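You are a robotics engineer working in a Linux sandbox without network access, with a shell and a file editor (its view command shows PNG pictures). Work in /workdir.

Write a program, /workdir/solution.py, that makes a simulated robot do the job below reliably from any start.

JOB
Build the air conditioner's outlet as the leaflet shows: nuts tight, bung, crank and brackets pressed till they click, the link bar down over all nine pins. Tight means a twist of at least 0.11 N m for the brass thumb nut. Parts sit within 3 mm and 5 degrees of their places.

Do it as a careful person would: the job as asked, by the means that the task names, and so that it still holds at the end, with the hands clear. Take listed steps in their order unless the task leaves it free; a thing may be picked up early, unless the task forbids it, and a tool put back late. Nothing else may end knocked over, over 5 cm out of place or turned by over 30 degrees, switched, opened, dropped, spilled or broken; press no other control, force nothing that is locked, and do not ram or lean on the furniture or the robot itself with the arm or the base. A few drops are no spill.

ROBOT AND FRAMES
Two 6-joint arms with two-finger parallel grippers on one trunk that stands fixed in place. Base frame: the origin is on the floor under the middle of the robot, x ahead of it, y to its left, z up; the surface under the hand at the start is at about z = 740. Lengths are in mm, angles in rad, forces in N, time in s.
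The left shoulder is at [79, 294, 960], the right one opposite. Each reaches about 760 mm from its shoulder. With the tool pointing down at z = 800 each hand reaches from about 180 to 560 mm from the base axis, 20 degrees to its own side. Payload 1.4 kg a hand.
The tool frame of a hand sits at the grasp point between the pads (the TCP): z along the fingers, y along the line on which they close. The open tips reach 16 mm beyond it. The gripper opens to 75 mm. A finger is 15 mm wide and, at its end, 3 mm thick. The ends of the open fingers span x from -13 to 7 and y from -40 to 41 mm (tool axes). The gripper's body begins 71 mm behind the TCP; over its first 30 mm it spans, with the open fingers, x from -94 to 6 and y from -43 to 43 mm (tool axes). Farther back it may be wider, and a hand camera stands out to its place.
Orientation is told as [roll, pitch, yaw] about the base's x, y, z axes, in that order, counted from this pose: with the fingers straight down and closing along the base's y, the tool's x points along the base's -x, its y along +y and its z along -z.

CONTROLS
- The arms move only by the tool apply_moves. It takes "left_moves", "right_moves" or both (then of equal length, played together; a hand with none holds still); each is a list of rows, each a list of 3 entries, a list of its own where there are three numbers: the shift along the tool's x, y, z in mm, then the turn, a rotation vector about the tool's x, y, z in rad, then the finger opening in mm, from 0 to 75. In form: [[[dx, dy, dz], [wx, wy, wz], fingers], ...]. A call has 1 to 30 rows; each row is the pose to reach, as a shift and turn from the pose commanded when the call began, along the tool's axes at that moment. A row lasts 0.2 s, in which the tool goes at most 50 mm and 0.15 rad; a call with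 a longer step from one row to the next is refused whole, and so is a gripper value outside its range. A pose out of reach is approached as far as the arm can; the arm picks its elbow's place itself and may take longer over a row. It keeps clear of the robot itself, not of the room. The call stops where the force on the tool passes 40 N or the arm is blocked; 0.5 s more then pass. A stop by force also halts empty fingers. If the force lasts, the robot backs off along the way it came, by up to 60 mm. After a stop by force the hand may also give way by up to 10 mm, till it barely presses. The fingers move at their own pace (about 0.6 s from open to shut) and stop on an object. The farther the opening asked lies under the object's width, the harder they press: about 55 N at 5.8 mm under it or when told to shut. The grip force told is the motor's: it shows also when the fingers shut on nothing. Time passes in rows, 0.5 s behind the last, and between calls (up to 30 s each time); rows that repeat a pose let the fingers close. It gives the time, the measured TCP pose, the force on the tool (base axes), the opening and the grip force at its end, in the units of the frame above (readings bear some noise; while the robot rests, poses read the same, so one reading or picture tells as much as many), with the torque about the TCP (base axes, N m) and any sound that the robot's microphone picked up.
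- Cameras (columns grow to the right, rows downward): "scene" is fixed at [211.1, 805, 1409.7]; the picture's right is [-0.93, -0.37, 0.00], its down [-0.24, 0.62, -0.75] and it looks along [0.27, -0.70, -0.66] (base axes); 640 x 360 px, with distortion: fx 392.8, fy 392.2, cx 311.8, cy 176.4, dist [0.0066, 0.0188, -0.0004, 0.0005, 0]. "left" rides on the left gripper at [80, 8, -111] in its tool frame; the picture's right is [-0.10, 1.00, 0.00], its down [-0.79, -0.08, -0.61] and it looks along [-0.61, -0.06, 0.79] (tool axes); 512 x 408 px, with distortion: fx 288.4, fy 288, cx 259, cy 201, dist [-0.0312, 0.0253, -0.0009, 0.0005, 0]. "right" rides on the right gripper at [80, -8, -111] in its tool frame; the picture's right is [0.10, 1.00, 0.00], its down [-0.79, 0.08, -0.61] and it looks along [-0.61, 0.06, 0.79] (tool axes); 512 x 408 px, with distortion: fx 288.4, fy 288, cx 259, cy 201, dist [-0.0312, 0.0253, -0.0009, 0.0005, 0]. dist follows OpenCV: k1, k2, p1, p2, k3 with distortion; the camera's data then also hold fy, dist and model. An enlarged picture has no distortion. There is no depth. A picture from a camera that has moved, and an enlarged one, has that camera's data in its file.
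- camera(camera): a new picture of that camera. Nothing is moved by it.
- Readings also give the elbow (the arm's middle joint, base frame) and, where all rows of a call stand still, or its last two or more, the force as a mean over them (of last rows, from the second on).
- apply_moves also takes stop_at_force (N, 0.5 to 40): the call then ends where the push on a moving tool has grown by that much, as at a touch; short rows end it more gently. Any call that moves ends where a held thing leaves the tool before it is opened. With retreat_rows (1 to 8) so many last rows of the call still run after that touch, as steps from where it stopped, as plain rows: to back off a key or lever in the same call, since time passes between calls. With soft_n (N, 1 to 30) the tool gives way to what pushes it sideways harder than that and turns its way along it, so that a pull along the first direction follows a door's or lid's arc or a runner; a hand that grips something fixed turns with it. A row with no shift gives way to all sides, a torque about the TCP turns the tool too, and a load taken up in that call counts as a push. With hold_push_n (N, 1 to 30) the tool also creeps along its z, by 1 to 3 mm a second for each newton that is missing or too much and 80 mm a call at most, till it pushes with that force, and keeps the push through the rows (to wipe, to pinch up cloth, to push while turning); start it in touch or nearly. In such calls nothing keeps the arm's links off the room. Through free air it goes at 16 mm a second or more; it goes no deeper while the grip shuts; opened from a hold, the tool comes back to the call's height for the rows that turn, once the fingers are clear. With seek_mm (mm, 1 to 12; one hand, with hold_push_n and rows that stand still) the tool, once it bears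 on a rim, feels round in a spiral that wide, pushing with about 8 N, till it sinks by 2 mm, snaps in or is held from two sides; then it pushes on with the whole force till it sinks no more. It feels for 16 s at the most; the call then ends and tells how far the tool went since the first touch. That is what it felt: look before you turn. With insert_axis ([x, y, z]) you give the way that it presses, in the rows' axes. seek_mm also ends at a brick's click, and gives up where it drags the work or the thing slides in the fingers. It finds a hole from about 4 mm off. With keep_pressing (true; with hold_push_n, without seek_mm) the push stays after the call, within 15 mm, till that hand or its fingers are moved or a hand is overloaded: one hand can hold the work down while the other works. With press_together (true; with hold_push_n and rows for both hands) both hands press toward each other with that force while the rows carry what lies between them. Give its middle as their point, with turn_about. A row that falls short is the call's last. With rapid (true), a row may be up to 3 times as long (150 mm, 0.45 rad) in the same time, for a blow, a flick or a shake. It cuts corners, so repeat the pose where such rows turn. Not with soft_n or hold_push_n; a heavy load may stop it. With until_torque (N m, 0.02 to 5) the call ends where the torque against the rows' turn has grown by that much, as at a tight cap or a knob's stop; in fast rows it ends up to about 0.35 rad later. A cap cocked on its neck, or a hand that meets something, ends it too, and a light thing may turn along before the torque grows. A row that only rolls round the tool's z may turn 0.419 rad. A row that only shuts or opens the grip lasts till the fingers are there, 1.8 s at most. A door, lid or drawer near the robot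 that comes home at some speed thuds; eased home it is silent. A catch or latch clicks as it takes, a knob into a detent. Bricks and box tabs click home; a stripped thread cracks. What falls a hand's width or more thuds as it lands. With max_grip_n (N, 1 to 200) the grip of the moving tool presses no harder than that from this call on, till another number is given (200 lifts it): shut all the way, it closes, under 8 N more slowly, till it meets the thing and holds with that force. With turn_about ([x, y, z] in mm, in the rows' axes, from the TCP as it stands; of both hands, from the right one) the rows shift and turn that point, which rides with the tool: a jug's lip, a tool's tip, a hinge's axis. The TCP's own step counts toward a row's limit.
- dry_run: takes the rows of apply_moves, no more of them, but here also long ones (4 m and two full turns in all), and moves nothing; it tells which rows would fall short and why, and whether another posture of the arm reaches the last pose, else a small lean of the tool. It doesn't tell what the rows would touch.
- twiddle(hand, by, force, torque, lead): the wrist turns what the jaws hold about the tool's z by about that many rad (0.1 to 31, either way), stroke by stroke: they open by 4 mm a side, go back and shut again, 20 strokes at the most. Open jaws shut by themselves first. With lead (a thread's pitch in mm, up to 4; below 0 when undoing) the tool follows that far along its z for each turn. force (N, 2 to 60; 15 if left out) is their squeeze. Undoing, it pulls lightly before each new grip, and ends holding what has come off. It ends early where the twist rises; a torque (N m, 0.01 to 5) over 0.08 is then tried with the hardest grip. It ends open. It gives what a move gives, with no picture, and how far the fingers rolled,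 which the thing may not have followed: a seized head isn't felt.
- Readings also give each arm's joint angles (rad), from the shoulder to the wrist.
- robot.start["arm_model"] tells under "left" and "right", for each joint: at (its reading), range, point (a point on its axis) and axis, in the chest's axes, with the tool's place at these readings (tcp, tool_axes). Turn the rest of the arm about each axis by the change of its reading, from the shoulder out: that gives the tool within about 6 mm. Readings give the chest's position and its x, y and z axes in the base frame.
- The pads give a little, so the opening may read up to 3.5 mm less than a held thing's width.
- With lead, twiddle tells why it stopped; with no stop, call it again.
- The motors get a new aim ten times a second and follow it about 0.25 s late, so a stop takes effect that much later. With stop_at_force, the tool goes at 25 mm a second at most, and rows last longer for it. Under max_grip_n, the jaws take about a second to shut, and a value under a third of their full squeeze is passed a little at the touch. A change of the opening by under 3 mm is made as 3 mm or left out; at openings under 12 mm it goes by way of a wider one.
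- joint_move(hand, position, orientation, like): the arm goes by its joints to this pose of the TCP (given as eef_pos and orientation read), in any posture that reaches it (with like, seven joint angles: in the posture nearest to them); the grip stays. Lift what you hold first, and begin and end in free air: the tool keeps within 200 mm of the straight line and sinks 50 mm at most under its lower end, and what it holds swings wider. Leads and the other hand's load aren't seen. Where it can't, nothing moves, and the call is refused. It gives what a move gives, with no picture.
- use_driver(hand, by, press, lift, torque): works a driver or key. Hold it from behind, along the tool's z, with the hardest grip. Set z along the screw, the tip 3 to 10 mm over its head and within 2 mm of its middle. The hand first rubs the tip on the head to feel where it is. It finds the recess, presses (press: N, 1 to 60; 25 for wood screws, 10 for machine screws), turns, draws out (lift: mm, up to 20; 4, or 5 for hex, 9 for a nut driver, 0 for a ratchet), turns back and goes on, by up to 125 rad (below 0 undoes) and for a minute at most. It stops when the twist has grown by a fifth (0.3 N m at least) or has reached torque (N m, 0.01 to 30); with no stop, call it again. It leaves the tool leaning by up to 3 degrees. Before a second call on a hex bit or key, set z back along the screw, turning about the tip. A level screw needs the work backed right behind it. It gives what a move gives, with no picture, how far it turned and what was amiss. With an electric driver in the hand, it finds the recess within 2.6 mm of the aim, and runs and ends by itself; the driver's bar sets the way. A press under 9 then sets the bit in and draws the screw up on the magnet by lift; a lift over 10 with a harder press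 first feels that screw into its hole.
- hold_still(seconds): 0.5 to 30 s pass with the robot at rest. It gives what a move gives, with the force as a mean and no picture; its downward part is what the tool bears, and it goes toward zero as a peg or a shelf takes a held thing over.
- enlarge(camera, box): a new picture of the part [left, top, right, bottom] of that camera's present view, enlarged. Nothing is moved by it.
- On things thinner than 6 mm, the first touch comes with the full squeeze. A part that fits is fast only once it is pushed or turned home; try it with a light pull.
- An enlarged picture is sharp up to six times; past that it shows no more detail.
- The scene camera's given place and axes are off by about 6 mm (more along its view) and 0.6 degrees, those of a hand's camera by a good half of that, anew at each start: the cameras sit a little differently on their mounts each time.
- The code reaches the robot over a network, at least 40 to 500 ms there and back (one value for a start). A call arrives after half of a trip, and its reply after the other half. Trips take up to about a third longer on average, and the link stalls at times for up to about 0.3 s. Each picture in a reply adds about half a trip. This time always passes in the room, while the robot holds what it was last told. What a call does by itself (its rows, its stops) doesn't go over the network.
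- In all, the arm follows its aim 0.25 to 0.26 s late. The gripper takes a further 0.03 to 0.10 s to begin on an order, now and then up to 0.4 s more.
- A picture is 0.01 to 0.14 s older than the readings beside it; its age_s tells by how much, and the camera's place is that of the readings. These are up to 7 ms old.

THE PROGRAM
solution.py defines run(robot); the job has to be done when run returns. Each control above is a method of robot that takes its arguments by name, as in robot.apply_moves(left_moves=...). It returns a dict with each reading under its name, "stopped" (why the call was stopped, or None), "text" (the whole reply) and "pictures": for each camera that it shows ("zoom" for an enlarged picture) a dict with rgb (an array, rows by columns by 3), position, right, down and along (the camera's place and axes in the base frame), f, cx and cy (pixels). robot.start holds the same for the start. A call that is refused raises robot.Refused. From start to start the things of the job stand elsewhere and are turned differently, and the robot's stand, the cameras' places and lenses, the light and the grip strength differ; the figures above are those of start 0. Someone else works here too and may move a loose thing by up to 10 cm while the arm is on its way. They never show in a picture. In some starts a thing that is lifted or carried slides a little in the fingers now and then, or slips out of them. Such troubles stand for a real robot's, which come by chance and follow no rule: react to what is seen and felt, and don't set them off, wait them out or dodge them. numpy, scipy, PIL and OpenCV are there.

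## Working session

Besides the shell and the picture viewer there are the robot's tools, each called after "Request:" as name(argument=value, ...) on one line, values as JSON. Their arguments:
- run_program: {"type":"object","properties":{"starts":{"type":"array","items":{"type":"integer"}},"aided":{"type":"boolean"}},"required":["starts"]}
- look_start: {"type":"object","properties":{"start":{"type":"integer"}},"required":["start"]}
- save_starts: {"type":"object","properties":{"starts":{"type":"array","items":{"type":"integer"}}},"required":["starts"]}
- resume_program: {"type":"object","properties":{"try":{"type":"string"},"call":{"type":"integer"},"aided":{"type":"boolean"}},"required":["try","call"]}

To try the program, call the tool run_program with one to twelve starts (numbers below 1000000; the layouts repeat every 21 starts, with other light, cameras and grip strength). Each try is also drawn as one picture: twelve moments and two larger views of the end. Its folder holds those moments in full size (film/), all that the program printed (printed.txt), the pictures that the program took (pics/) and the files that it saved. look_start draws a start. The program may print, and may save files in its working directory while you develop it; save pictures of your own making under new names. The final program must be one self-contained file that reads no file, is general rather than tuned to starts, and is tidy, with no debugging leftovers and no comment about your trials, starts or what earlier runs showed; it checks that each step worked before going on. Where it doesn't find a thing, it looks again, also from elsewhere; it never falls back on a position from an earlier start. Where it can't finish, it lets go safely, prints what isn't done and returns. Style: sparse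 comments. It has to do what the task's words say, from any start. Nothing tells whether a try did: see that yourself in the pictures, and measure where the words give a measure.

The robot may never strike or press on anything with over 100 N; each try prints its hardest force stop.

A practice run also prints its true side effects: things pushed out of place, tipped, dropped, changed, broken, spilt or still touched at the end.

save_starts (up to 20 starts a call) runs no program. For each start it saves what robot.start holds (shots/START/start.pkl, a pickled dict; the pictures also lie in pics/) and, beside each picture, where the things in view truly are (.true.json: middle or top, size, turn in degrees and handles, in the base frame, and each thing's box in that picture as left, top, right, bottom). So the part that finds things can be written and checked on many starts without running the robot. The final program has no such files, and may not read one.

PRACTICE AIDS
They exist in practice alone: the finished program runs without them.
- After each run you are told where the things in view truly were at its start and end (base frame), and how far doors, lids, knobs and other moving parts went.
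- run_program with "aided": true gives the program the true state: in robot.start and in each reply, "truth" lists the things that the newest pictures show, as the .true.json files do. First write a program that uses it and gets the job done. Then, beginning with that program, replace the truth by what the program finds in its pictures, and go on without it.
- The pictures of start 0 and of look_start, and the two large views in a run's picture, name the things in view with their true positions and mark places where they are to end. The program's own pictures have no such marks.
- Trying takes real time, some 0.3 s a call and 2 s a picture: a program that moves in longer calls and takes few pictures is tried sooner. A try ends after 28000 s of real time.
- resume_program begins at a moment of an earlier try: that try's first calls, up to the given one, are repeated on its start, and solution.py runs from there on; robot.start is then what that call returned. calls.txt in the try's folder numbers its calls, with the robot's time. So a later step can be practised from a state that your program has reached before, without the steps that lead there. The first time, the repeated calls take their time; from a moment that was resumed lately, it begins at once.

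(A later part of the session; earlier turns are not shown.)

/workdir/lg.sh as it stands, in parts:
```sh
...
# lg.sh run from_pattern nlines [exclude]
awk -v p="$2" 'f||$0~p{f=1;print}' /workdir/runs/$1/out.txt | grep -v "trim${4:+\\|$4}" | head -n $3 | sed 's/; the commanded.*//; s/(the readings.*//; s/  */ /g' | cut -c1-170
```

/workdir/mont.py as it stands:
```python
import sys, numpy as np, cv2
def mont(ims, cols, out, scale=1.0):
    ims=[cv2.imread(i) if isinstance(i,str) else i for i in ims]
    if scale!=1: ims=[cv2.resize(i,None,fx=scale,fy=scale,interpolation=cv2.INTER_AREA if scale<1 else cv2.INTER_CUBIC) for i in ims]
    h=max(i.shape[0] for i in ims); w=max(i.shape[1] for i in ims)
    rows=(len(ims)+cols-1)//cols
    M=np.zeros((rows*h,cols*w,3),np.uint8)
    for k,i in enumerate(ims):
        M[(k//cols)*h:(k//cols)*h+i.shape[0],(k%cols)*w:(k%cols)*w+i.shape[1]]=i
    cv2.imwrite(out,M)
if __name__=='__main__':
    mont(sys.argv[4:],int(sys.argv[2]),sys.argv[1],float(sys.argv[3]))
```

Request:
run_program(starts=[84,85,88,90,91,92,93,94,95,96,97,107])

```text
start 84: the program ran to its end; ended at 2274 s after 1095 calls; force stops 0; side effects: none; picture: runs/035_start84/film.png
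truly, at the start (base frame, mm): air outlet base middle [519.0, 47.0, 759.0], turned -87.0 degrees; vane middle [681.0, 449.0, 774.0], turned 61.0 degrees; vane middle [334.0, 307.0, 778.0], turned -87.0 degrees; vane middle [277.0, 450.0, 774.0], turned 156.0 degrees; vane middle [384.0, 418.0, 774.0], turned -97.0 degrees; vane middle [476.0, 422.0, 774.0], turned 94.0 degrees; vane middle [270.0, 368.0, 774.0], turned 17.0 degrees; vane middle [572.0, 362.0, 778.0], turned -87.0 degrees; vane middle [729.0, 205.0, 774.0], turned 142.0 degrees; swing motor middle [297.0, -333.0, 755.0], turned -46.0 degrees; link bar middle [306.0, 65.0, 763.0], turned -94.0 degrees; louvre middle [378.0, 60.0, 763.0], turned -94.0 degrees; drain bung middle [480.0, -324.0, 749.0], turned 137.0 degrees; brass thumb nut middle [250.0, 75.0, 747.0], turned -150.0 degrees; brass thumb nut middle [623.0, -145.0, 747.0], turned 91.0 degrees; louvre bracket middle [607.0, -339.0, 746.0], turned 165.0 degrees
truly, at the end (base frame, mm): air outlet base middle [516.0, 46.0, 759.0], turned -88.0 degrees; vane middle [526.0, 72.0, 778.0], turned -87.0 degrees; vane middle [521.0, 192.0, 778.0], turned -88.0 degrees; vane middle [528.0, 32.0, 778.0], turned -88.0 degrees; vane middle [520.0, 232.0, 778.0], turned -88.0 degrees; vane middle [530.0, -8.0, 778.0], turned -88.0 degrees; vane middle [531.0, -48.0, 778.0], turned -87.0 degrees; vane middle [523.0, 152.0, 778.0], turned -88.0 degrees; vane middle [525.0, 111.0, 778.0], turned -88.0 degrees; swing motor middle [535.0, -112.0, 759.0], turned -88.0 degrees; link bar middle [546.0, 61.0, 805.0], turned -88.0 degrees; louvre middle [477.0, 44.0, 771.0], turned -88.0 degrees; drain bung middle [557.0, 68.0, 754.0], turned 18.0 degrees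; brass thumb nut middle [536.0, -137.0, 770.0], turned 62.0 degrees; brass thumb nut middle [534.0, -85.0, 770.0], turned 105.0 degrees; louvre bracket middle [485.0, -150.0, 762.0], turned -88.0 degrees

start 85: the program ran to its end; ended at 1909 s after 1040 calls; force stops 0; side effects: none; picture: runs/035_start85/film.png
truly, at the start (base frame, mm): air outlet base middle [476.0, 100.0, 759.0], turned -90.0 degrees; vane middle [197.0, 376.0, 774.0], turned 48.0 degrees; vane middle [263.0, 511.0, 774.0], turned -168.0 degrees; vane middle [408.0, 532.0, 774.0], turned -53.0 degrees; vane middle [594.0, 266.0, 774.0], turned 128.0 degrees; vane middle [473.0, 544.0, 774.0], turned -166.0 degrees; vane middle [325.0, 531.0, 774.0], turned 13.0 degrees; vane middle [612.0, 364.0, 774.0], turned -116.0 degrees; vane middle [518.0, 378.0, 778.0], turned -90.0 degrees; swing motor middle [591.0, -148.0, 755.0], turned -120.0 degrees; link bar middle [283.0, 106.0, 763.0], turned -88.0 degrees; louvre middle [356.0, 109.0, 763.0], turned -88.0 degrees; drain bung middle [399.0, -277.0, 749.0], turned -98.0 degrees; brass thumb nut middle [481.0, -186.0, 762.0], turned 169.0 degrees; brass thumb nut middle [311.0, -156.0, 762.0], turned -171.0 degrees; louvre bracket middle [302.0, -291.0, 746.0], turned 61.0 degrees
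truly, at the end (base frame, mm): air outlet base middle [476.0, 99.0, 759.0], turned -90.0 degrees; vane middle [488.0, 124.0, 778.0], turned -91.0 degrees; vane middle [487.0, 84.0, 778.0], turned -91.0 degrees; vane middle [487.0, 3.0, 778.0], turned -91.0 degrees; vane middle [488.0, 164.0, 778.0], turned -91.0 degrees; vane middle [489.0, 284.0, 778.0], turned -91.0 degrees; vane middle [487.0, 44.0, 778.0], turned -91.0 degrees; vane middle [488.0, 243.0, 778.0], turned -91.0 degrees; vane middle [488.0, 204.0, 778.0], turned -91.0 degrees; swing motor middle [489.0, -60.0, 759.0], turned -90.0 degrees; link bar middle [507.0, 111.0, 805.0], turned -90.0 degrees; louvre middle [437.0, 97.0, 771.0], turned -90.0 degrees; drain bung middle [518.0, 119.0, 754.0], turned -161.0 degrees; brass thumb nut middle [488.0, -33.0, 770.0], turned 85.0 degrees; brass thumb nut middle [488.0, -85.0, 770.0], turned 107.0 degrees; louvre bracket middle [439.0, 294.0, 762.0], turned 90.0 degrees
again: the bracket does not lie as it did
again: the bracket is not where it seemed to be

start 88: the program ran to its end; ended at 2657 s after 1270 calls; force stops 0; side effects: none; picture: runs/035_start88/film.png
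truly, at the start (base frame, mm): air outlet base middle [547.0, -62.0, 759.0], turned 91.0 degrees; vane middle [338.0, 255.0, 778.0], turned -86.0 degrees; vane middle [341.0, 211.0, 778.0], turned -86.0 degrees; vane middle [379.0, 394.0, 774.0], turned -29.0 degrees; vane middle [267.0, 228.0, 774.0], turned -162.0 degrees; vane middle [462.0, 343.0, 774.0], turned 102.0 degrees; vane middle [272.0, 44.0, 774.0], turned 157.0 degrees; vane middle [679.0, -64.0, 774.0], turned 1.0 degrees; vane middle [727.0, 212.0, 774.0], turned -137.0 degrees; swing motor middle [650.0, -356.0, 755.0], turned -175.0 degrees; link bar middle [343.0, -79.0, 763.0], turned -85.0 degrees; louvre middle [416.0, -73.0, 763.0], turned -85.0 degrees; drain bung middle [271.0, -333.0, 749.0], turned 113.0 degrees; brass thumb nut middle [352.0, -464.0, 747.0], turned 1.0 degrees; brass thumb nut middle [361.0, -316.0, 762.0], turned 147.0 degrees; louvre bracket middle [492.0, -350.0, 762.0], turned -7.0 degrees
truly, at the end (base frame, mm): air outlet base middle [507.0, -68.0, 759.0], turned 90.0 degrees; vane middle [497.0, -13.0, 777.0], turned 91.0 degrees; vane middle [496.0, -254.0, 778.0], turned 88.0 degrees; vane middle [492.0, -51.0, 779.0], turned 85.0 degrees; vane middle [496.0, -213.0, 778.0], turned 88.0 degrees; vane middle [497.0, 27.0, 777.0], turned 91.0 degrees; vane middle [491.0, -173.0, 779.0], turned 75.0 degrees; vane middle [491.0, -132.0, 779.0], turned 74.0 degrees; vane middle [496.0, -93.0, 778.0], turned 94.0 degrees; swing motor middle [495.0, 89.0, 759.0], turned 89.0 degrees; link bar middle [478.0, -81.0, 806.0], turned 90.0 degrees; louvre middle [546.0, -68.0, 771.0], turned -90.0 degrees; drain bung middle [465.0, -88.0, 754.0], turned -166.0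 degrees; brass thumb nut middle [496.0, 116.0, 770.0], turned 0.0 degrees; brass thumb nut middle [495.0, 64.0, 770.0], turned 12.0 degrees; louvre bracket middle [545.0, -263.0, 762.0], turned 90.0 degrees
again: the bung has slipped out of the fingers

start 90: the program ran to its end; ended at 2018 s after 1120 calls; force stops 0; side effects: none; picture: runs/035_start90/film.png
truly, at the start (base frame, mm): air outlet base middle [503.0, -26.0, 759.0], turned -90.0 degrees; vane middle [260.0, 269.0, 774.0], turned 151.0 degrees; vane middle [313.0, 402.0, 774.0], turned 60.0 degrees; vane middle [432.0, 423.0, 774.0], turned -72.0 degrees; vane middle [518.0, 440.0, 774.0], turned 50.0 degrees; vane middle [497.0, 379.0, 774.0], turned 102.0 degrees; vane middle [611.0, 167.0, 774.0], turned 26.0 degrees; vane middle [626.0, -41.0, 774.0], turned -29.0 degrees; vane middle [607.0, 433.0, 774.0], turned 110.0 degrees; swing motor middle [627.0, -125.0, 755.0], turned 55.0 degrees; link bar middle [289.0, 17.0, 763.0], turned -89.0 degrees; louvre middle [362.0, 18.0, 763.0], turned -89.0 degrees; drain bung middle [304.0, -211.0, 749.0], turned -128.0 degrees; brass thumb nut middle [391.0, -251.0, 747.0], turned -124.0 degrees; brass thumb nut middle [385.0, -410.0, 747.0], turned 50.0 degrees; louvre bracket middle [642.0, -274.0, 746.0], turned 94.0 degrees
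truly, at the end (base frame, mm): air outlet base middle [501.0, -23.0, 759.0], turned -92.0 degrees; vane middle [517.0, 122.0, 778.0], turned -92.0 degrees; vane middle [510.0, -118.0, 777.0], turned -91.0 degrees; vane middle [518.0, 162.0, 778.0], turned -91.0 degrees; vane middle [512.0, -38.0, 777.0], turned -91.0 degrees; vane middle [511.0, -78.0, 777.0], turned -91.0 degrees; vane middle [514.0, 42.0, 777.0], turned -92.0 degrees; vane middle [515.0, 82.0, 778.0], turned -92.0 degrees; vane middle [513.0, 2.0, 777.0], turned -91.0 degrees; swing motor middle [509.0, -181.0, 759.0], turned -92.0 degrees; link bar middle [532.0, -9.0, 805.0], turned -92.0 degrees; louvre middle [462.0, -21.0, 771.0], turned -92.0 degrees; drain bung middle [544.0, -4.0, 754.0], turned 48.0 degrees; brass thumb nut middle [510.0, -155.0, 770.0], turned 48.0 degrees; brass thumb nut middle [509.0, -207.0, 770.0], turned -53.0 degrees; louvre bracket middle [468.0, 173.0, 762.0], turned 88.0 degrees
again: the vane does not get to its place as it is held

start 91: the program ran to its end; ended at 2679 s after 1238 calls; force stops 0; side effects: none; picture: runs/035_start91/film.png
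truly, at the start (base frame, mm): air outlet base middle [568.0, -46.0, 759.0], turned -87.0 degrees; vane middle [404.0, 324.0, 774.0], turned 67.0 degrees; vane middle [667.0, 47.0, 774.0], turned -178.0 degrees; vane middle [457.0, 262.0, 778.0], turned -90.0 degrees; vane middle [313.0, -6.0, 774.0], turned 141.0 degrees; vane middle [689.0, 326.0, 774.0], turned -106.0 degrees; vane middle [295.0, 60.0, 774.0], turned 58.0 degrees; vane middle [576.0, 351.0, 774.0], turned 130.0 degrees; vane middle [617.0, 218.0, 778.0], turned -90.0 degrees; swing motor middle [309.0, -191.0, 755.0], turned 97.0 degrees; link bar middle [366.0, -50.0, 763.0], turned -90.0 degrees; louvre middle [439.0, -50.0, 763.0], turned -90.0 degrees; drain bung middle [445.0, -424.0, 749.0], turned 169.0 degrees; brass thumb nut middle [435.0, -279.0, 749.0], turned 178.0 degrees; brass thumb nut middle [685.0, -258.0, 747.0], turned -151.0 degrees; louvre bracket middle [322.0, -360.0, 746.0], turned 53.0 degrees
truly, at the end (base frame, mm): air outlet base middle [534.0, -48.0, 759.0], turned -86.0 degrees; vane middle [537.0, 58.0, 778.0], turned -86.0 degrees; vane middle [534.0, 98.0, 778.0], turned -87.0 degrees; vane middle [531.0, 138.0, 778.0], turned -86.0 degrees; swing motor middle [558.0, -204.0, 759.0], turned -86.0 degrees; link bar middle [563.0, -32.0, 805.0], turned -86.0 degrees; louvre middle [495.0, -50.0, 771.0], turned -86.0 degrees; brass thumb nut middle [560.0, -230.0, 770.0], turned -148.0 degrees; louvre bracket middle [480.0, 144.0, 762.0], turned -86.0 degrees; louvre bracket middle [509.0, -245.0, 762.0], turned -86.0 degrees; crank middle [566.0, -203.0, 788.0], turned -86.0 degrees; parts block middle [499.0, -347.0, 753.0], turned -90.0 degrees; back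 shell middle [529.0, -662.0, 748.0], turned -93.0 degrees; temperature rocker middle [453.0, -756.0, 752.0], turned -90.0 degrees; cover plate middle [564.0, 552.0, 745.0], turned -90.0 degrees
again: the motor is not where it seemed to be
again: the vane does not get to its place as it is held
again: the vane does not lie as it did
again: the vane does not lie as it did

start 92: the program ran to its end; ended at 2023 s after 1154 calls; force stops 0; side effects: none; picture: runs/035_start92/film.png
truly, at the start (base frame, mm): air outlet base middle [472.0, 30.0, 759.0], turned -88.0 degrees; vane middle [272.0, 462.0, 774.0], turned -134.0 degrees; vane middle [217.0, 97.0, 774.0], turned 12.0 degrees; vane middle [582.0, 216.0, 774.0], turned -162.0 degrees; vane middle [342.0, 466.0, 774.0], turned -168.0 degrees; vane middle [604.0, 457.0, 774.0], turned -149.0 degrees; vane middle [535.0, 457.0, 774.0], turned -161.0 degrees; vane middle [215.0, 218.0, 774.0], turned -11.0 degrees; vane middle [610.0, 360.0, 774.0], turned 152.0 degrees; swing motor middle [234.0, -189.0, 755.0], turned 165.0 degrees; link bar middle [266.0, 50.0, 763.0], turned -90.0 degrees; louvre middle [339.0, 50.0, 763.0], turned -90.0 degrees; drain bung middle [570.0, -57.0, 749.0], turned -141.0 degrees; brass thumb nut middle [587.0, -8.0, 747.0], turned -6.0 degrees; brass thumb nut middle [471.0, -210.0, 762.0], turned -104.0 degrees; louvre bracket middle [240.0, -349.0, 746.0], turned 114.0 degrees
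truly, at the end (base frame, mm): air outlet base middle [473.0, 36.0, 759.0], turned -89.0 degrees; vane middle [479.0, 221.0, 778.0], turned -89.0 degrees; vane middle [487.0, -59.0, 778.0], turned -88.0 degrees; vane middle [483.0, 101.0, 778.0], turned -89.0 degrees; vane middle [480.0, 181.0, 778.0], turned -89.0 degrees; vane middle [485.0, 21.0, 778.0], turned -89.0 degrees; vane middle [481.0, 141.0, 778.0], turned -89.0 degrees; vane middle [486.0, -19.0, 778.0], turned -89.0 degrees; vane middle [483.0, 61.0, 778.0], turned -88.0 degrees; swing motor middle [491.0, -122.0, 759.0], turned -88.0 degrees; link bar middle [503.0, 49.0, 805.0], turned -88.0 degrees; louvre middle [434.0, 36.0, 771.0], turned -89.0 degrees; brass thumb nut middle [489.0, -96.0, 770.0], turned 54.0 degrees; brass thumb nut middle [491.0, -148.0, 770.0], turned 157.0 degrees; louvre bracket middle [439.0, -160.0, 762.0], turned -88.0 degrees; louvre bracket middle [429.0, 230.0, 762.0], turned 91.0 degrees

start 93: the program ran to its end; ended at 2359 s after 1279 calls; force stops 0; side effects: none; picture: runs/035_start93/film.png
truly, at the start (base frame, mm): air outlet base middle [509.0, 117.0, 759.0], turned -90.0 degrees; vane middle [510.0, 530.0, 774.0], turned -155.0 degrees; vane middle [435.0, 524.0, 774.0], turned -8.0 degrees; vane middle [355.0, 547.0, 774.0], turned 132.0 degrees; vane middle [694.0, 414.0, 774.0], turned -8.0 degrees; vane middle [488.0, 416.0, 778.0], turned -91.0 degrees; vane middle [588.0, 510.0, 774.0], turned -103.0 degrees; vane middle [568.0, 414.0, 778.0], turned -91.0 degrees; vane middle [567.0, 370.0, 778.0], turned -91.0 degrees; swing motor middle [674.0, -161.0, 755.0], turned -125.0 degrees; link bar middle [287.0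, 71.0, 763.0], turned -92.0 degrees; louvre middle [360.0, 69.0, 763.0], turned -92.0 degrees; drain bung middle [251.0, -218.0, 749.0], turned 37.0 degrees; brass thumb nut middle [620.0, -40.0, 747.0], turned 145.0 degrees; brass thumb nut middle [532.0, -310.0, 747.0], turned 175.0 degrees; louvre bracket middle [475.0, -123.0, 746.0], turned 177.0 degrees
truly, at the end (base frame, mm): air outlet base middle [512.0, 121.0, 759.0], turned -90.0 degrees; vane middle [524.0, 66.0, 778.0], turned -89.0 degrees; vane middle [522.0, 306.0, 777.0], turned -90.0 degrees; vane middle [524.0, 105.0, 778.0], turned -82.0 degrees; vane middle [523.0, 146.0, 778.0], turned -89.0 degrees; vane middle [523.0, 186.0, 778.0], turned -90.0 degrees; vane middle [525.0, 26.0, 778.0], turned -89.0 degrees; vane middle [522.0, 267.0, 777.0], turned -90.0 degrees; vane middle [523.0, 226.0, 778.0], turned -89.0 degrees; swing motor middle [527.0, -36.0, 759.0], turned -90.0 degrees; link bar middle [543.0, 135.0, 805.0], turned -89.0 degrees; louvre middle [477.0, 83.0, 768.0], turned 91.0 degrees; drain bung middle [554.0, 142.0, 754.0], turned 80.0 degrees; brass thumb nut middle [526.0, -11.0, 770.0], turned 88.0 degrees; brass thumb nut middle [527.0, -63.0, 770.0], turned -53.0 degrees; louvre bracket middle [472.0, 316.0, 762.0], turned 90.0 degrees
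again: the bung does not lie as it did
again: the louvre has slipped out of the fingers

start 94: the program ran to its end; ended at 1996 s after 1016 calls; force stops 0; side effects: none; picture: runs/035_start94/film.png
truly, at the start (base frame, mm): air outlet base middle [469.0, -39.0, 759.0], turned -90.0 degrees; vane middle [394.0, 402.0, 774.0], turned 81.0 degrees; vane middle [263.0, 365.0, 774.0], turned 18.0 degrees; vane middle [220.0, 133.0, 774.0], turned -170.0 degrees; vane middle [357.0, 218.0, 778.0], turned -90.0 degrees; vane middle [335.0, 366.0, 774.0], turned -173.0 degrees; vane middle [396.0, 331.0, 774.0], turned -151.0 degrees; vane middle [581.0, 225.0, 774.0], turned 9.0 degrees; vane middle [642.0, 359.0, 774.0], turned -86.0 degrees; swing motor middle [421.0, -342.0, 759.0], turned -85.0 degrees; link bar middle [271.0, -48.0, 763.0], turned -88.0 degrees; louvre middle [344.0, -45.0, 763.0], turned -88.0 degrees; drain bung middle [322.0, -438.0, 749.0], turned -94.0 degrees; brass thumb nut middle [242.0, -399.0, 762.0], turned 65.0 degrees; brass thumb nut middle [368.0, -368.0, 762.0], turned 89.0 degrees; louvre bracket middle [611.0, -365.0, 746.0], turned -177.0 degrees
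truly, at the end (base frame, mm): air outlet base middle [470.0, -39.0, 759.0], turned -90.0 degrees; vane middle [482.0, 146.0, 778.0], turned -91.0 degrees; vane middle [482.0, 106.0, 778.0], turned -91.0 degrees; vane middle [482.0, 66.0, 778.0], turned -91.0 degrees; swing motor middle [481.0, -197.0, 759.0], turned -90.0 degrees; link bar middle [500.0, -26.0, 805.0], turned -90.0 degrees; louvre middle [431.0, -38.0, 771.0], turned -90.0 degrees; brass thumb nut middle [481.0, -223.0, 770.0], turned -34.0 degrees; louvre bracket middle [429.0, -234.0, 762.0], turned 90.0 degrees; louvre bracket middle [432.0, 156.0, 762.0], turned 89.0 degrees; regulator knob middle [258.0, 492.0, 757.0], turned -90.0 degrees; fuse block middle [296.0, 492.0, 745.0], turned -90.0 degrees; light switch middle [315.0, 597.0, 757.0], turned -90.0 degrees; parts block middle [376.0, -346.0, 753.0], turned -85.0 degrees; cover plate middle [464.0, 552.0, 745.0], turned -90.0 degrees; back shell middle [429.0, -662.0, 748.0], turned -93.0 degrees
again: the motor has slipped out of the fingers

start 95: the program ran to its end; ended at 1991 s after 1078 calls; force stops 0; side effects: none; picture: runs/035_start95/film.png
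truly, at the start (base frame, mm): air outlet base middle [470.0, 51.0, 759.0], turned -92.0 degrees; vane middle [249.0, 351.0, 778.0], turned -89.0 degrees; vane middle [372.0, 468.0, 774.0], turned -176.0 degrees; vane middle [568.0, 466.0, 774.0], turned -78.0 degrees; vane middle [269.0, 464.0, 774.0], turned 40.0 degrees; vane middle [409.0, 353.0, 778.0], turned -89.0 degrees; vane middle [582.0, 361.0, 774.0], turned -126.0 degrees; vane middle [576.0, 161.0, 774.0], turned -5.0 degrees; vane middle [320.0, 449.0, 774.0], turned -167.0 degrees; swing motor middle [219.0, -309.0, 755.0], turned -162.0 degrees; link bar middle [265.0, 35.0, 763.0], turned -89.0 degrees; louvre middle [338.0, 35.0, 763.0], turned -89.0 degrees; drain bung middle [213.0, -231.0, 749.0], turned 1.0 degrees; brass thumb nut middle [394.0, -350.0, 747.0], turned -176.0 degrees; brass thumb nut middle [208.0, -100.0, 747.0], turned -100.0 degrees; louvre bracket middle [608.0, -306.0, 746.0], turned 99.0 degrees
truly, at the end (base frame, mm): air outlet base middle [467.0, 51.0, 759.0], turned -93.0 degrees; vane middle [478.0, 36.0, 778.0], turned -94.0 degrees; vane middle [480.0, 76.0, 778.0], turned -94.0 degrees; vane middle [473.0, -44.0, 778.0], turned -95.0 degrees; vane middle [475.0, -4.0, 778.0], turned -94.0 degrees; vane middle [482.0, 115.0, 778.0], turned -94.0 degrees; swing motor middle [471.0, -107.0, 759.0], turned -93.0 degrees; link bar middle [498.0, 62.0, 805.0], turned -93.0 degrees; louvre middle [428.0, 53.0, 771.0], turned -93.0 degrees; drain bung middle [510.0, 69.0, 754.0], turned 42.0 degrees; brass thumb nut middle [470.0, -133.0, 770.0], turned -50.0 degrees; louvre bracket middle [417.0, -141.0, 762.0], turned -93.0 degrees; fuse block middle [296.0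, 592.0, 745.0], turned -90.0 degrees; temperature rocker middle [353.0, -656.0, 752.0], turned -90.0 degrees; back shell middle [429.0, -562.0, 748.0], turned -93.0 degrees; vane block middle [371.0, 331.0, 747.0], turned -89.0 degrees
again: the nut is not where it seemed to be
again: the nut is not where it seemed to be
again: the fingers did not close on the vane

start 96: the program ran to its end; ended at 1227 s after 606 calls; force stops 0; side effects: none; picture: runs/035_start96/film.png
truly, at the start (base frame, mm): air outlet base middle [539.0, 119.0, 759.0], turned -89.0 degrees; vane middle [242.0, 278.0, 774.0], turned -27.0 degrees; vane middle [231.0, 141.0, 774.0], turned -157.0 degrees; vane middle [357.0, 412.0, 778.0], turned -90.0 degrees; vane middle [600.0, 372.0, 774.0], turned 168.0 degrees; vane middle [454.0, 471.0, 774.0], turned 49.0 degrees; vane middle [283.0, 513.0, 774.0], turned -111.0 degrees; vane middle [641.0, 441.0, 774.0], turned -17.0 degrees; vane middle [695.0, 420.0, 774.0], turned 156.0 degrees; swing motor middle [686.0, -253.0, 755.0], turned -77.0 degrees; link bar middle [324.0, 102.0, 763.0], turned -94.0 degrees; louvre middle [397.0, 97.0, 763.0], turned -94.0 degrees; drain bung middle [592.0, -278.0, 749.0], turned 50.0 degrees; brass thumb nut middle [542.0, -150.0, 762.0], turned 3.0 degrees; brass thumb nut middle [350.0, -304.0, 747.0], turned -1.0 degrees; louvre bracket middle [248.0, -280.0, 746.0], turned -1.0 degrees
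truly, at the end (base frame, mm): air outlet base middle [508.0, 116.0, 759.0], turned -90.0 degrees; vane middle [357.0, 412.0, 778.0], turned -90.0 degrees; vane middle [600.0, 372.0, 774.0], turned 168.0 degrees; vane middle [454.0, 471.0, 774.0], turned 49.0 degrees; vane middle [283.0, 513.0, 774.0], turned -111.0 degrees; vane middle [641.0, 441.0, 774.0], turned -17.0 degrees; vane middle [695.0, 420.0, 774.0], turned 156.0 degrees; swing motor middle [520.0, -42.0, 759.0], turned -90.0 degrees; drain bung middle [551.0, 135.0, 754.0], turned -160.0 degrees; brass thumb nut middle [520.0, -16.0, 770.0], turned -6.0 degrees; brass thumb nut middle [520.0, -68.0, 770.0], turned -120.0 degrees; louvre bracket middle [248.0, -280.0, 746.0], turned -1.0 degrees; louvre bracket middle [225.0, -122.0, 746.0], turned 3.0 degrees; crank middle [528.0, -42.0, 788.0], turned -90.0 degrees; regulator knob middle [258.0, 642.0, 757.0], turned -90.0 degrees; fuse cap middle [300.0, 642.0, 759.0], turned -90.0 degrees
again: no camera gets near enough
again: no camera gets near enough
again: no camera gets near enough
again: no camera gets near enough
again: no camera gets near enough
again: no camera gets near enough
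again: no camera gets near enough
again: no camera gets near enough
again: no camera gets near enough
stopped: the vane could not be fitted
not done: vane
not done: vane
not done: vane
not done: vane
not done: vane
not done: vane
not done: vane
not done: vane
not done: link bar
not done: bracket
not done: bracket
not done: louvre

start 97: the program ran to its end; ended at 1982 s after 1000 calls; force stops 0; side effects: none; picture: runs/035_start97/film.png
truly, at the start (base frame, mm): air outlet base middle [504.0, -15.0, 759.0], turned -90.0 degrees; vane middle [316.0, 434.0, 774.0], turned -170.0 degrees; vane middle [261.0, 322.0, 774.0], turned -18.0 degrees; vane middle [407.0, 312.0, 778.0], turned -90.0 degrees; vane middle [261.0, 211.0, 774.0], turned 102.0 degrees; vane middle [697.0, 333.0, 774.0], turned -127.0 degrees; vane middle [506.0, 399.0, 774.0], turned 108.0 degrees; vane middle [361.0, 405.0, 774.0], turned 159.0 degrees; vane middle [631.0, 76.0, 774.0], turned -6.0 degrees; swing motor middle [716.0, -298.0, 755.0], turned 60.0 degrees; link bar middle [313.0, 20.0, 763.0], turned -90.0 degrees; louvre middle [386.0, 20.0, 763.0], turned -90.0 degrees; drain bung middle [636.0, -237.0, 749.0], turned -63.0 degrees; brass thumb nut middle [541.0, -386.0, 747.0], turned 122.0 degrees; brass thumb nut middle [273.0, -307.0, 747.0], turned -42.0 degrees; louvre bracket middle [257.0, -165.0, 746.0], turned 132.0 degrees
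truly, at the end (base frame, mm): air outlet base middle [499.0, -14.0, 759.0], turned -91.0 degrees; vane middle [515.0, 171.0, 777.0], turned -94.0 degrees; vane middle [514.0, 131.0, 777.0], turned -94.0 degrees; vane middle [513.0, 91.0, 777.0], turned -94.0 degrees; vane middle [510.0, -30.0, 777.0], turned -90.0 degrees; vane middle [508.0, -109.0, 777.0], turned -92.0 degrees; vane middle [509.0, -69.0, 777.0], turned -93.0 degrees; vane middle [511.0, 11.0, 777.0], turned -93.0 degrees; vane middle [512.0, 51.0, 777.0], turned -93.0 degrees; swing motor middle [507.0, -173.0, 759.0], turned -91.0 degrees; link bar middle [530.0, -2.0, 805.0], turned -92.0 degrees; louvre middle [460.0, -16.0, 771.0], turned -91.0 degrees; drain bung middle [541.0, 5.0, 754.0], turned -94.0 degrees; brass thumb nut middle [509.0, -146.0, 770.0], turned -75.0 degrees; brass thumb nut middle [507.0, -198.0, 770.0], turned -145.0 degrees; louvre bracket middle [465.0, 182.0, 762.0], turned 89.0 degrees

start 107: the program ran to its end; ended at 2414 s after 1346 calls; force stops 1, the hardest at 40 N; side effects: none; picture: runs/035_start107/film.png
truly, at the start (base frame, mm): air outlet base middle [692.0, 9.0, 759.0], turned -88.0 degrees; vane middle [386.0, 426.0, 774.0], turned 165.0 degrees; vane middle [525.0, 424.0, 774.0], turned -178.0 degrees; vane middle [507.0, 312.0, 778.0], turned -90.0 degrees; vane middle [376.0, 169.0, 774.0], turned -1.0 degrees; vane middle [588.0, 457.0, 774.0], turned -145.0 degrees; vane middle [587.0, 268.0, 778.0], turned -90.0 degrees; vane middle [736.0, 374.0, 774.0], turned -29.0 degrees; vane middle [600.0, 390.0, 774.0], turned -94.0 degrees; swing motor middle [371.0, -322.0, 755.0], turned -103.0 degrees; link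 bar middle [446.0, 32.0, 763.0], turned -99.0 degrees; louvre middle [518.0, 20.0, 763.0], turned -99.0 degrees; drain bung middle [370.0, -388.0, 749.0], turned 72.0 degrees; brass thumb nut middle [711.0, -373.0, 747.0], turned -154.0 degrees; brass thumb nut middle [427.0, -233.0, 747.0], turned 8.0 degrees; louvre bracket middle [753.0, -269.0, 746.0], turned 0.0 degrees
truly, at the end (base frame, mm): air outlet base middle [621.0, 23.0, 759.0], turned -95.0 degrees; vane middle [635.0, 46.0, 778.0], turned -95.0 degrees; vane middle [631.0, 7.0, 778.0], turned -96.0 degrees; vane middle [642.0, 126.0, 778.0], turned -96.0 degrees; vane middle [624.0, -73.0, 778.0], turned -96.0 degrees; vane middle [650.0, 206.0, 778.0], turned -96.0 degrees; vane middle [639.0, 87.0, 778.0], turned -99.0 degrees; vane middle [627.0, -33.0, 778.0], turned -97.0 degrees; vane middle [646.0, 166.0, 778.0], turned -96.0 degrees; link bar middle [653.0, 33.0, 805.0], turned -95.0 degrees; louvre middle [583.0, 28.0, 771.0], turned -95.0 degrees; drain bung middle [665.0, 39.0, 754.0], turned 37.0 degrees; brass thumb nut middle [617.0, -162.0, 770.0], turned 153.0 degrees; brass thumb nut middle [622.0, -110.0, 770.0], turned -18.0 degrees; louvre bracket middle [601.0, 221.0, 762.0], turned -95.0 degrees; fuse block middle [446.0, 542.0, 745.0], turned -90.0 degrees
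again: the nut does not lie as it did
again: the nut is not where it seemed to be
again: the fingers did not close on the nut
```

```bash
cd /workdir; g(){ awk -v p="$2" 'f||$0~p{f=1;print}' runs/$1/out.txt | awk -v q="$3" 'NR>1&&$0~q{print;exit}{print}' | grep -v "trim${4:+\\|$4}" | sed 's/; the commanded.*//; s/(the readings.*//; s/  */ /g' | cut -c1-150; }; g 035_start88 'FIT link' 'FITTED link' 'see base'; echo; g 035_start93 'FIT link' 'FITTED link' 'see base\|see link\|held link' | tail -22
```

```text
2261 c1057 FIT link bar [-13.5 30. 60.8] cpu331
2272 c1060 v385 see link bar 0.84/159 s1 [-1.7 1.1 -0.7 -0. -0.3 -0.1] 
2278 c1063 sort_out [334. -77.2 758.1] y-89 t0
2278 c1063 v386 see link bar 0.70/145 s1 [ 1.1 -0.4 -0.1 0. -0.3 -0.1] BAD
2278 c1063 sorted [334. -77.2 758.1] y-89 t0
2278 c1063 carry link bar right w14.0 cost3.4 from [333.3 -44.3 772.4] y-89 t10 to [ 478.6 -118.2 814.3] y89 t10 base
2285 c1066 v387 see link bar 1.00/131 s3 [-0.4 -0.1 0.1 0.1 0.1 0.3] 
2288 c1068 v388 see link bar 0.95/130 s0 [ 0.1 -0.1 0.2 -0. 0.1 0. ] 
2291 c1070 v389 see link bar 0.91/128 s1 [ 0.1 -0.3 0.2 -0. 0.1 0. ] 
2296 c1074 v390 held link bar 0.79/85 s8 [-1.4 0.1 3.2 -0.4 -5.3 0.2] 
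2296 c1074 picked inhand [ 0.5 -0.2 0.4 -0.5 -5.1 -0. ]
2296 c1074 place w 13.0 57.4
2306 c1078 v392 held link bar 0.78/87 s1 [-0.2 -0. 0.2 -0.1 -0.2 -0.1] 
2306 c1078 at [-2.2 -0.7 35.8] [-0.6 -0.2 0.2] F [-1.2 -0.6 1.4]
2310 c1080 v393 held link bar 0.85/86 s2 [-0.3 -0. 0.4 -0.2 -0.6 -0.1] 
2310 c1080 at [-0.1 -1.4 13.8] [-1. -0.1 -0.1] F [1. 0.3 0.2]
2310 c1080 misfit [ 1.5 17. ]
2313 c1082 v394 held link bar 0.81/87 s1 [-0.2 -0.1 0.2 -0.1 -0.2 -0. ] 
2313 c1082 at [-2.3 1. 7.8] [-0. 0.1 0.1] F [-3.3 -2.4 6.7]
2313 c1082 misfit [2. 9.7]
2316 c1084 v395 held link bar 0.81/88 s1 [-0.2 -0.1 0.2 -0.1 -0.2 -0. ] 
2316 c1084 at [-2.4 0.9 7.5] [0.1 0.1 0.1] F [-0.9 -2.3 9.5]
2316 c1084 misfit [ 1.6 10.4]
2324 c1089 v397 held link bar 0.81/87 s1 [-0.2 -0.1 0.2 -0.1 -0.2 -0. ] 
2324 c1089 at [ 0.1 1. 15.9] [ 0.1 -0.2 0.3] F [ 3.3 0.1 -0.6]
2324 c1089 misfit [ 1.2 16.2]
2333 c1092 v398 held link bar 0.84/87 s1 [-0.3 -0.1 0.4 -0. -0.5 -0. ] 
2333 c1092 at [-0.1 0.7 7.4] [-0.4 -0.2 -0.1] F [-0.1 -1.5 5.8]
2333 c1092 misfit [ 0.6 10. ]
2336 c1094 v399 held link bar 0.82/87 s1 [-0.3 -0.1 0.4 -0.1 -0.4 -0. ] 
2336 c1094 at [-0.8 2. 7.2] [ 0.2 -0. 0.1] F [0.1 0.3 9.4]
2336 c1094 misfit [0.6 9.4]
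2344 c1099 v401 held link bar 0.79/87 s1 [-0.2 -0.1 0.3 -0.1 -0.3 -0. ] 
2344 c1099 at [-0.8 2.8 19.2] [ 0.4 -0.1 0.2] F [-0.8 -0.3 4.5]
2344 c1099 misfit [ 3.4 20.6]
2347 c1101 v402 held link bar 0.80/87 s1 [-0.3 -0. 0.4 -0.1 -0.4 -0. ] 
2347 c1101 at [-1. 2.4 19.1] [ 0.2 -0.1 0.3] F [-1.6 0.3 4.7]
2347 c1101 misfit [ 3.2 19.7]
2350 c1103 v403 held link bar 0.81/87 s1 [-0.3 -0. 0.4 -0.1 -0.4 0. ] 
2350 c1103 at [-1. 2.7 19. ] [0.2 0.1 0.2] F [1. 1.1 5.9]
2350 c1103 misfit [ 2.9 19.8]
2359 c1106 v404 held link bar 0.95/89 s5 [-2.1 0.3 8. -0.5 -3.8 -0.1] 
2359 c1106 at [-4.7 8.5 9.5] [-1.1 0.9 -0. ] F [-1.7 -1.3 15.7]
2359 c1106 misfit [10.2 14.2]
2367 c1111 v406 held link bar 0.93/89 s4 [-2. 0.2 7.6 -0.5 -3.9 -0.2] 
2367 c1111 at [-0.3 6.9 12.8] [-1.8 -0.4 0.6] F [-3.1 -0.3 1.9]
2370 c1113 v407 held link bar 0.97/89 s1 [-0. 0. 0.4 -0. 0.8 -0.1] 
2370 c1113 at [-1. -2.5 11. ] [-0.2 -0. -0.3] F [-3.8 -0.2 0.7]
2370 c1113 misfit [ 3.1 11.5]
2373 c1115 v408 held link bar 0.96/89 s0 [-0. 0. 0.1 -0. 0.3 -0. ] 
2373 c1115 at [ 0.1 -2.4 12.4] [-0.3 0. -0.1] F [-2. -0.2 0.8]
2373 c1115 misfit [ 2.5 13.4]
2382 c1118 v409 held link bar 0.95/90 s0 [-0. 0. 0.1 0. 0.1 -0. ] 
2382 c1118 at [ 0.4 -0.7 2.7] [-0.2 -0. -0.2] F [-1.1 0.4 1.9]
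2382 c1118 misfit [0.8 3.7]
2385 c1120 v410 held link bar 0.96/90 s0 [-0. -0. 0.1 0. 0.2 -0. ] 
2385 c1120 at [ 0.7 -0.8 1.5] [-0.2 -0.2 -0.2] F [-1.1 -0.4 3.6]
2385 c1120 misfit [0.8 2.5]
2387 c1122 v411 held link bar 0.96/90 s0 [-0. -0. 0.1 0. 0.1 -0. ] 
2387 c1122 at [ 0. -0.6 1.2] [-0.2 -0.2 -0. ] F [ 2.3 -0.5 4.3]
2387 c1122 misfit [0.7 2.4]
2390 c1124 v412 held link bar 0.95/90 s0 [-0. -0. 0.1 0. 0.1 -0. ] 
2390 c1124 at [ 0.1 -1.4 1.2] [-0.1 -0.2 -0. ] F [-3.1 -1.2 4.1]
2390 c1124 misfit [1.6 2.5]
2392 c1125 placed F [ 2.7 -0.8 3.4]
2392 c1125 release w 13.0
2396 c1129 v414 see link bar 0.99/136 s3 [ 1.6 1.1 2.2 0. -0.8 0.4] 
2396 c1129 measure link bar [-12.5 28.4 62.9] [-0.8 -0. 0.4] ray [ 0.2 -0.2 10. ] base [511.4 -72.5] 89.5
2396 c1129 misfit [3. 2.3]
2402 c1132 v416 see link bar 0.87/215 s3 [ 1.4 0.4 1.1 -0.3 -1.2 0.4] 
2402 c1132 measure link bar [-13.1 28.7 61.9] [-1.2 0.2 0.4] ray [-1.8 4.6 8.7] base [511. -71.4] 89.4
2402 c1132 misfit [2.7 2. ]
2402 c1132 FITTED link bar base [511. -71.4 739.1] y89 t0

1699 c921 sort_out [285. 66.2 759.1] y-92 t1
1699 c921 sorted [285.2 66.9 759.2] y-92 t0
1699 c921 carry link bar left w14.0 cost3.7 from [286.3 100.6 773.5] y88 t15 to [541.6 164.9 814.5] y90 t15 base
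1716 c932 picked inhand [ 0.1 0.1 0.1 0.8 0.1 -0.2]
1716 c932 place w 13.3 59.2
1720 c936 at [-0. 0.7 37.8] [ 0.2 -0.1 0.1] F [-5. 0.9 -0.4]
1724 c938 at [ 0.1 0.7 14.8] [ 0.2 -0.2 0.1] F [0.4 0.2 0.6]
1724 c938 misfit [ 0.8 15.3]
1727 c940 at [-0.3 0.2 2.8] [ 0. -0. 0.1] F [-0.4 -0.4 0.3]
1727 c940 misfit [0.6 3.8]
1729 c942 at [0.4 0.5 1.1] [ 0. -0.2 0. ] F [ 3.4 -1. 2.5]
1729 c942 misfit [1. 2.1]
1731 c944 at [0.8 1.3 0.9] [ 0. -0.3 0.1] F [-2.6 2.3 1. ]
1731 c944 misfit [1.9 2. ]
1733 c946 at [0.5 2.3 0.9] [ 0. -0.3 0.1] F [-3.9 2.4 0.7]
1733 c946 misfit [2.6 2.1]
1735 c947 placed F [-4.5 3.1 0.7]
1735 c947 release w 12.9
1739 c951 measure link bar [-14.3 30.8 62.1] [0.3 0.1 0.1] ray [-7.2 -0.1 7. ] base [512. 117.6] -89.9
1739 c951 misfit [1.3 1.7]
1739 c951 misfit [1.3 1.7]
1739 c951 FITTED link bar base [512. 117.6 739.4] y-90 t0
```

```bash
cd /workdir; g(){ awk -v p="$2" 'f||$0~p{f=1;print}' runs/$1/out.txt | awk -v q="$3" 'NR>1&&$0~q{print;exit}{print}' | grep -v "trim${4:+\\|$4}" | sed 's/; the commanded.*//; s/(the readings.*//; s/  */ /g' | cut -c1-150; }; g 035_start93 'FIT louvre' 'END' 'see base\|thing ' | tail -42; grep 'thing vane' runs/035_start96/out.txt | sed 's/  */ /g' | tail -12 | cut -c1-80;  g 035_start96 'FIT vane' 'stopped' | head
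```

```text
2311 c1252 v447 see link bar 0.86/88 s1 [ 0.3 0.5 -1. 0.5 -0.6 0.1] 
2311 c1252 v447 held louvre 0.98/67 s8 [-1.9 0.1 -0.1 -0.1 1.2 -0. ] 
2311 c1252 at [0.8 0.2 7.2] [-1.6 -0.1 -0. ] F [0.4 1. 1.1]
2311 c1252 misfit [ 1. 15.]
2316 c1255 v448 see link bar 0.89/98 s0 [ 0.2 0.1 0. 0. -0.4 -0.2] 
2318 c1257 v449 see link bar 0.88/96 s2 [-0.1 -0.5 -0.8 0.1 -0.5 0.1] 
2318 c1257 v449 held louvre 0.97/66 s4 [-0. 0. 0.1 0. 1. 0. ] 
2318 c1257 at [ 0.6 -0.4 16.3] [-0.9 -0.1 0.1] F [-3. 0.7 -0.4]
2318 c1257 misfit [ 0.8 19.6]
2327 c1260 v450 see link bar 0.86/89 s1 [ 0.2 0.7 -0.9 0.5 -0.7 0.3] 
2327 c1260 v450 held louvre 0.94/70 s2 [ 0.4 -0. 0.1 0. 0.8 0. ] 
2327 c1260 at [ 0.9 -2.6 7.9] [-1.4 -0.2 0.2] F [0.7 0.1 2.4]
2327 c1260 misfit [ 3.5 14.8]
2332 c1263 v451 see link bar 0.89/101 s1 [-0.2 -0.1 -0.3 0.1 -0.4 0.1] 
2335 c1265 v452 see link bar 0.86/97 s1 [ 0. 0.5 -0.3 0.1 -0.6 -0. ] 
2335 c1265 v452 held louvre 0.97/67 s3 [ 0.2 -0. 0.1 0. 0.9 0. ] 
2335 c1265 at [-0.1 0.9 16.9] [-0.7 0.2 -0.1] F [-1.7 0.5 0.4]
2335 c1265 misfit [ 0.8 19.3]
2343 c1268 v453 see link bar 0.85/89 s1 [-0.2 1. -0.9 0.5 -0.3 0.2] 
2343 c1268 v453 held louvre 0.86/71 s3 [ 0.1 0. 0. -0.1 0.9 -0.1] 
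2343 c1268 at [ 1.3 -2.1 6.4] [-1.4 0.1 0.3] F [0. 0.3 1.6]
2343 c1268 misfit [ 4.6 10.9]
2346 c1270 v454 see link bar 0.85/85 s1 [ 0.3 0.9 -0.9 0.5 -0.3 0.2] 
2346 c1270 v454 held louvre 0.81/70 s4 [-0.9 0. 0. -0.1 0.9 -0. ] 
2346 c1270 at [ 1.4 -1.4 3.7] [-1.5 0.1 0.3] F [-2.6 0.8 0.6]
2346 c1270 misfit [4. 8.3]
2348 c1271 placed F [-0.1 0.1 1.1]
2348 c1271 release w 40.7
2352 c1274 v455 see link bar 0.89/97 s1 [-0.1 0.6 -0.5 0.1 -0.4 0. ] 
2352 c1275 v456 see link bar 0.89/95 s1 [ 0.1 0.2 -0.4 0.1 -0.4 0.1] 
2352 c1275 v456 see louvre 0.70/90 s6 [ 3.6 0.1 0.9 -0.4 -0.2 -0.1] 
2352 c1275 measure louvre [ -0. -35.5 27.8] [ 0.2 -0.4 -0.1] ray [5.3 0.2 8.5] base [512. 115.6] -89.8
2352 c1275 misfit [3.7 2.3]
2352 c1275 misfit [3.7 2.3]
2352 c1275 FITTED louvre base [512. 115.6 739.3] y-90 t0
2352 c1276 v457 see link bar 0.87/95 s1 [ 0.1 0.2 -0.4 0.1 -0.4 0.1] 
2352 c1277 v458 see link bar 0.88/94 s1 [ 0.8 0.7 -1.3 0.2 -0.7 0.1] 
2352 c1277 measure link bar [-14.8 31.6 60.9] [1. 0.3 0.2] ray [ 6.3 -3.7 6.8] base [511.5 115.8] -89.8
2352 c1277 misfit [2.4 1.1]
2352 c1277 misfit [2.4 1.1]
2359 c1279 scales [-0.2 -0.3 -0.1 -0.3 0.2 0.2]
2359 c1279 END cpu328
 89 c51 thing vane [234.8 145.9 740.2] y-157 t0 w1.34
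 89 c51 thing vane [604.3 383. 740. ] y169 t0 w1.34
 89 c51 thing vane [361.2 418.6 745. ] y-89 t0 w1.32
 224 c108 thing vane block [403.3 398.2 740.1] y-0 t0 w0.87
 224 c108 thing vane [456.4 483.8 740. ] y49 t0 w1.44
 224 c108 thing vane [286.5 519.4 740. ] y-110 t0 w1.39
 224 c108 thing vane [696.2 433.9 739.9] y156 t0 w1.36
 224 c108 thing vane [643. 457.3 740.3] y-16 t0 w1.35
 224 c108 thing vane [244.9 290.1 740.2] y-27 t0 w1.35
 224 c108 thing vane [234.8 145.9 740.2] y-157 t0 w1.34
 224 c108 thing vane [604.3 383. 740. ] y169 t0 w1.34
 224 c108 thing vane [361.2 418.6 745. ] y-89 t0 w1.32
1211 c604 FIT vane [-65. 13. 5.] cpu125
1211 c604 PRINT again: no camera gets near enough
1211 c604 PRINT again: no camera gets near enough
1211 c604 PRINT again: no camera gets near enough
1211 c604 PRINT again: no camera gets near enough
1211 c604 PRINT again: no camera gets near enough
1211 c604 PRINT again: no camera gets near enough
1211 c604 PRINT again: no camera gets near enough
1211 c604 PRINT again: no camera gets near enough
1211 c604 PRINT again: no camera gets near enough
```

```bash
cd /workdir; g(){ awk -v p="$2" 'f||$0~p{f=1;print}' runs/$1/out.txt | awk -v q="$3" 'NR>1&&$0~q{print;exit}{print}' | grep -v "trim${4:+\\|$4}" | sed 's/; the commanded.*//; s/(the readings.*//; s/  */ /g' | cut -c1-150; }; g 035_start93 'FIT louvre' 'c1252' 'see base\|thing \|see link' | grep -v 'examine' | head -60; python mont.py v/a.jpg 3 0.8 runs/035_start93/v4{47,53,56}.jpg runs/035_start88/v3{90,99}.jpg runs/035_start88/v416.jpg
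```

```text
2163 c1174 FIT louvre [ 0. -39. 26.9] cpu310
2177 c1179 v420 see louvre 1.00/107 s1 [-0.6 -0. -0.8 -0.1 0.1 0.2] 
2177 c1179 carry louvre left w42.0 cost4.0 from [357.3 66.1 773.3] y88 t10 to [470.7 116.2 779.6] y-90 t10 base
2182 c1181 v421 see louvre 1.00/88 s4 [ 0.4 1. 1.5 -0.2 0.3 -0.2] 
2184 c1183 v422 see louvre 1.00/87 s1 [-0.2 0.2 0.3 -0. 0.1 -0.1] 
2187 c1185 v423 see louvre 1.00/87 s2 [-0.7 0.3 -0.1 -0. 0.1 -0. ] 
2200 c1193 v424 held louvre 1.00/67 s0 [-0. -0. -0.2 0.1 0.1 -0.1] 
2200 c1193 picked inhand [-0.9 0.1 -0.7 0.4 0.1 0.1]
2200 c1193 place w 40.7 58.8
2202 c1194 forget louvre [367.6 66.1 862. ] y102 t4
2204 c1195 PRINT again: the louvre has slipped out of the fingers
2204 c1195 search louvre
2207 c1197 v425 see parts block 0.85/58 s5 [-0.4 2.9 -0.1 -0.1 -0. -0. ] 
2212 c1200 v426 see parts block 0.87/85 s2 [-0.6 2.2 0.6 -0.2 0. -0. ] 
2212 c1200 v426 see louvre 0.95/77 s1 [ 0.8 0.3 -2.6 0.9 -0.1 0.2] 
2212 c1200 carry louvre left w42.0 cost4.6 from [403.4 22.2 767.8] y105 t2 to [470.6 114.6 781.2] y-90 t0 base
2216 c1202 v427 see louvre 1.00/88 s1 [0.7 0.1 0.3 0.3 0.1 0.2] 
2219 c1204 v428 see louvre 1.00/87 s0 [-0. -0.1 0. 0. 0. 0.1] 
2222 c1206 v429 see louvre 1.00/88 s1 [ 0.2 0.3 -0.2 -0. -0.2 0. ] 
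2227 c1210 v430 held louvre 0.99/65 s0 [-0. 0.1 -0.2 0. -0.1 0.1] 
2227 c1210 picked inhand [-0.3 0.1 -0.3 0.1 -0. 0.3]
2227 c1210 place w 40.7 58.9
2235 c1214 v432 held louvre 0.97/65 s0 [ 0.2 -0. -0.2 0.1 -0. 0. ] 
2235 c1214 at [-1.1 1.6 38.6] [ 0.3 -0.2 0. ] F [-1.6 -0.1 0.3]
2239 c1216 v433 held louvre 0.94/65 s0 [-0. 0. -0. 0. -0. 0.] 
2239 c1216 at [-0.1 0.7 15.3] [ 0.1 -0.3 0.1] F [1.5 0. 0.6]
2239 c1216 misfit [ 0.9 15.6]
2242 c1218 v434 held louvre 0.94/66 s3 [ 0.2 0. -0.1 0. 0.8 -0. ] 
2242 c1218 at [ 0.1 -3. 7.2] [-1.7 -0. -0. ] F [ 0.2 -0.1 1.5]
2242 c1218 misfit [ 3.6 15.1]
2250 c1223 v436 held louvre 0.94/66 s3 [ 0.3 -0. -0.2 0. 0.8 -0. ] 
2250 c1223 at [-0.8 -0.2 15.8] [-0.8 -0.1 -0.1] F [ 0.5 0.4 -1. ]
2250 c1223 misfit [ 1. 18.6]
2259 c1226 v437 held louvre 0.97/63 s2 [ 0.1 0.5 -2.2 -0.9 1.9 -0. ] 
2259 c1226 at [ 1.1 -2.9 8.6] [-2.7 0.7 -0. ] F [-3.8 1.1 1.8]
2259 c1226 misfit [ 3.9 19.1]
2267 c1231 v439 held louvre 0.93/67 s4 [-1.6 -0.1 -0.1 -0. 0.9 -0. ] 
2267 c1231 at [-0.8 2.3 15.2] [-0.7 0.2 -0.1] F [ 2.5 -1.2 -0.4]
2267 c1231 misfit [ 2.6 17.8]
2269 c1233 v440 held louvre 0.96/67 s1 [-0.4 -0. 0. -0. 0.4 -0. ] 
2269 c1233 at [ 0.3 0. 15.9] [-0.4 -0. -0.2] F [-2.8 1.8 -0.7]
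2269 c1233 misfit [ 1.1 17.5]
2278 c1236 v441 held louvre 0.97/65 s7 [-1.8 0.2 -0.2 -0.1 1. -0. ] 
2278 c1236 at [ 0.9 -1.2 8.2] [-1.7 -0.1 0. ] F [ 0. -0.7 1.2]
2278 c1236 misfit [ 2.4 16.8]
2285 c1241 v443 held louvre 0.90/67 s2 [-0.5 -0. -0. 0. 0.7 0. ] 
2285 c1241 at [-0.2 0.5 16.5] [-0.6 -0. 0.2] F [-1.3 0.3 0. ]
2285 c1241 misfit [ 1.1 18.8]
2294 c1244 v444 held louvre 0.97/65 s8 [-2.2 0.1 -0.1 -0.1 1.2 0. ] 
2294 c1244 at [0.7 0.1 7. ] [-1.9 -0.2 0.1] F [0. 0.8 1.6]
2294 c1244 misfit [ 1. 16.]
2302 c1249 v446 held louvre 0.95/65 s3 [-0.9 -0. -0. 0. 0.8 0. ] 
2302 c1249 at [-0. 0.5 16.5] [-1.2 -0.1 -0. ] F [-0.5 0. 0.6]
2302 c1249 misfit [ 0.5 20.6]
```

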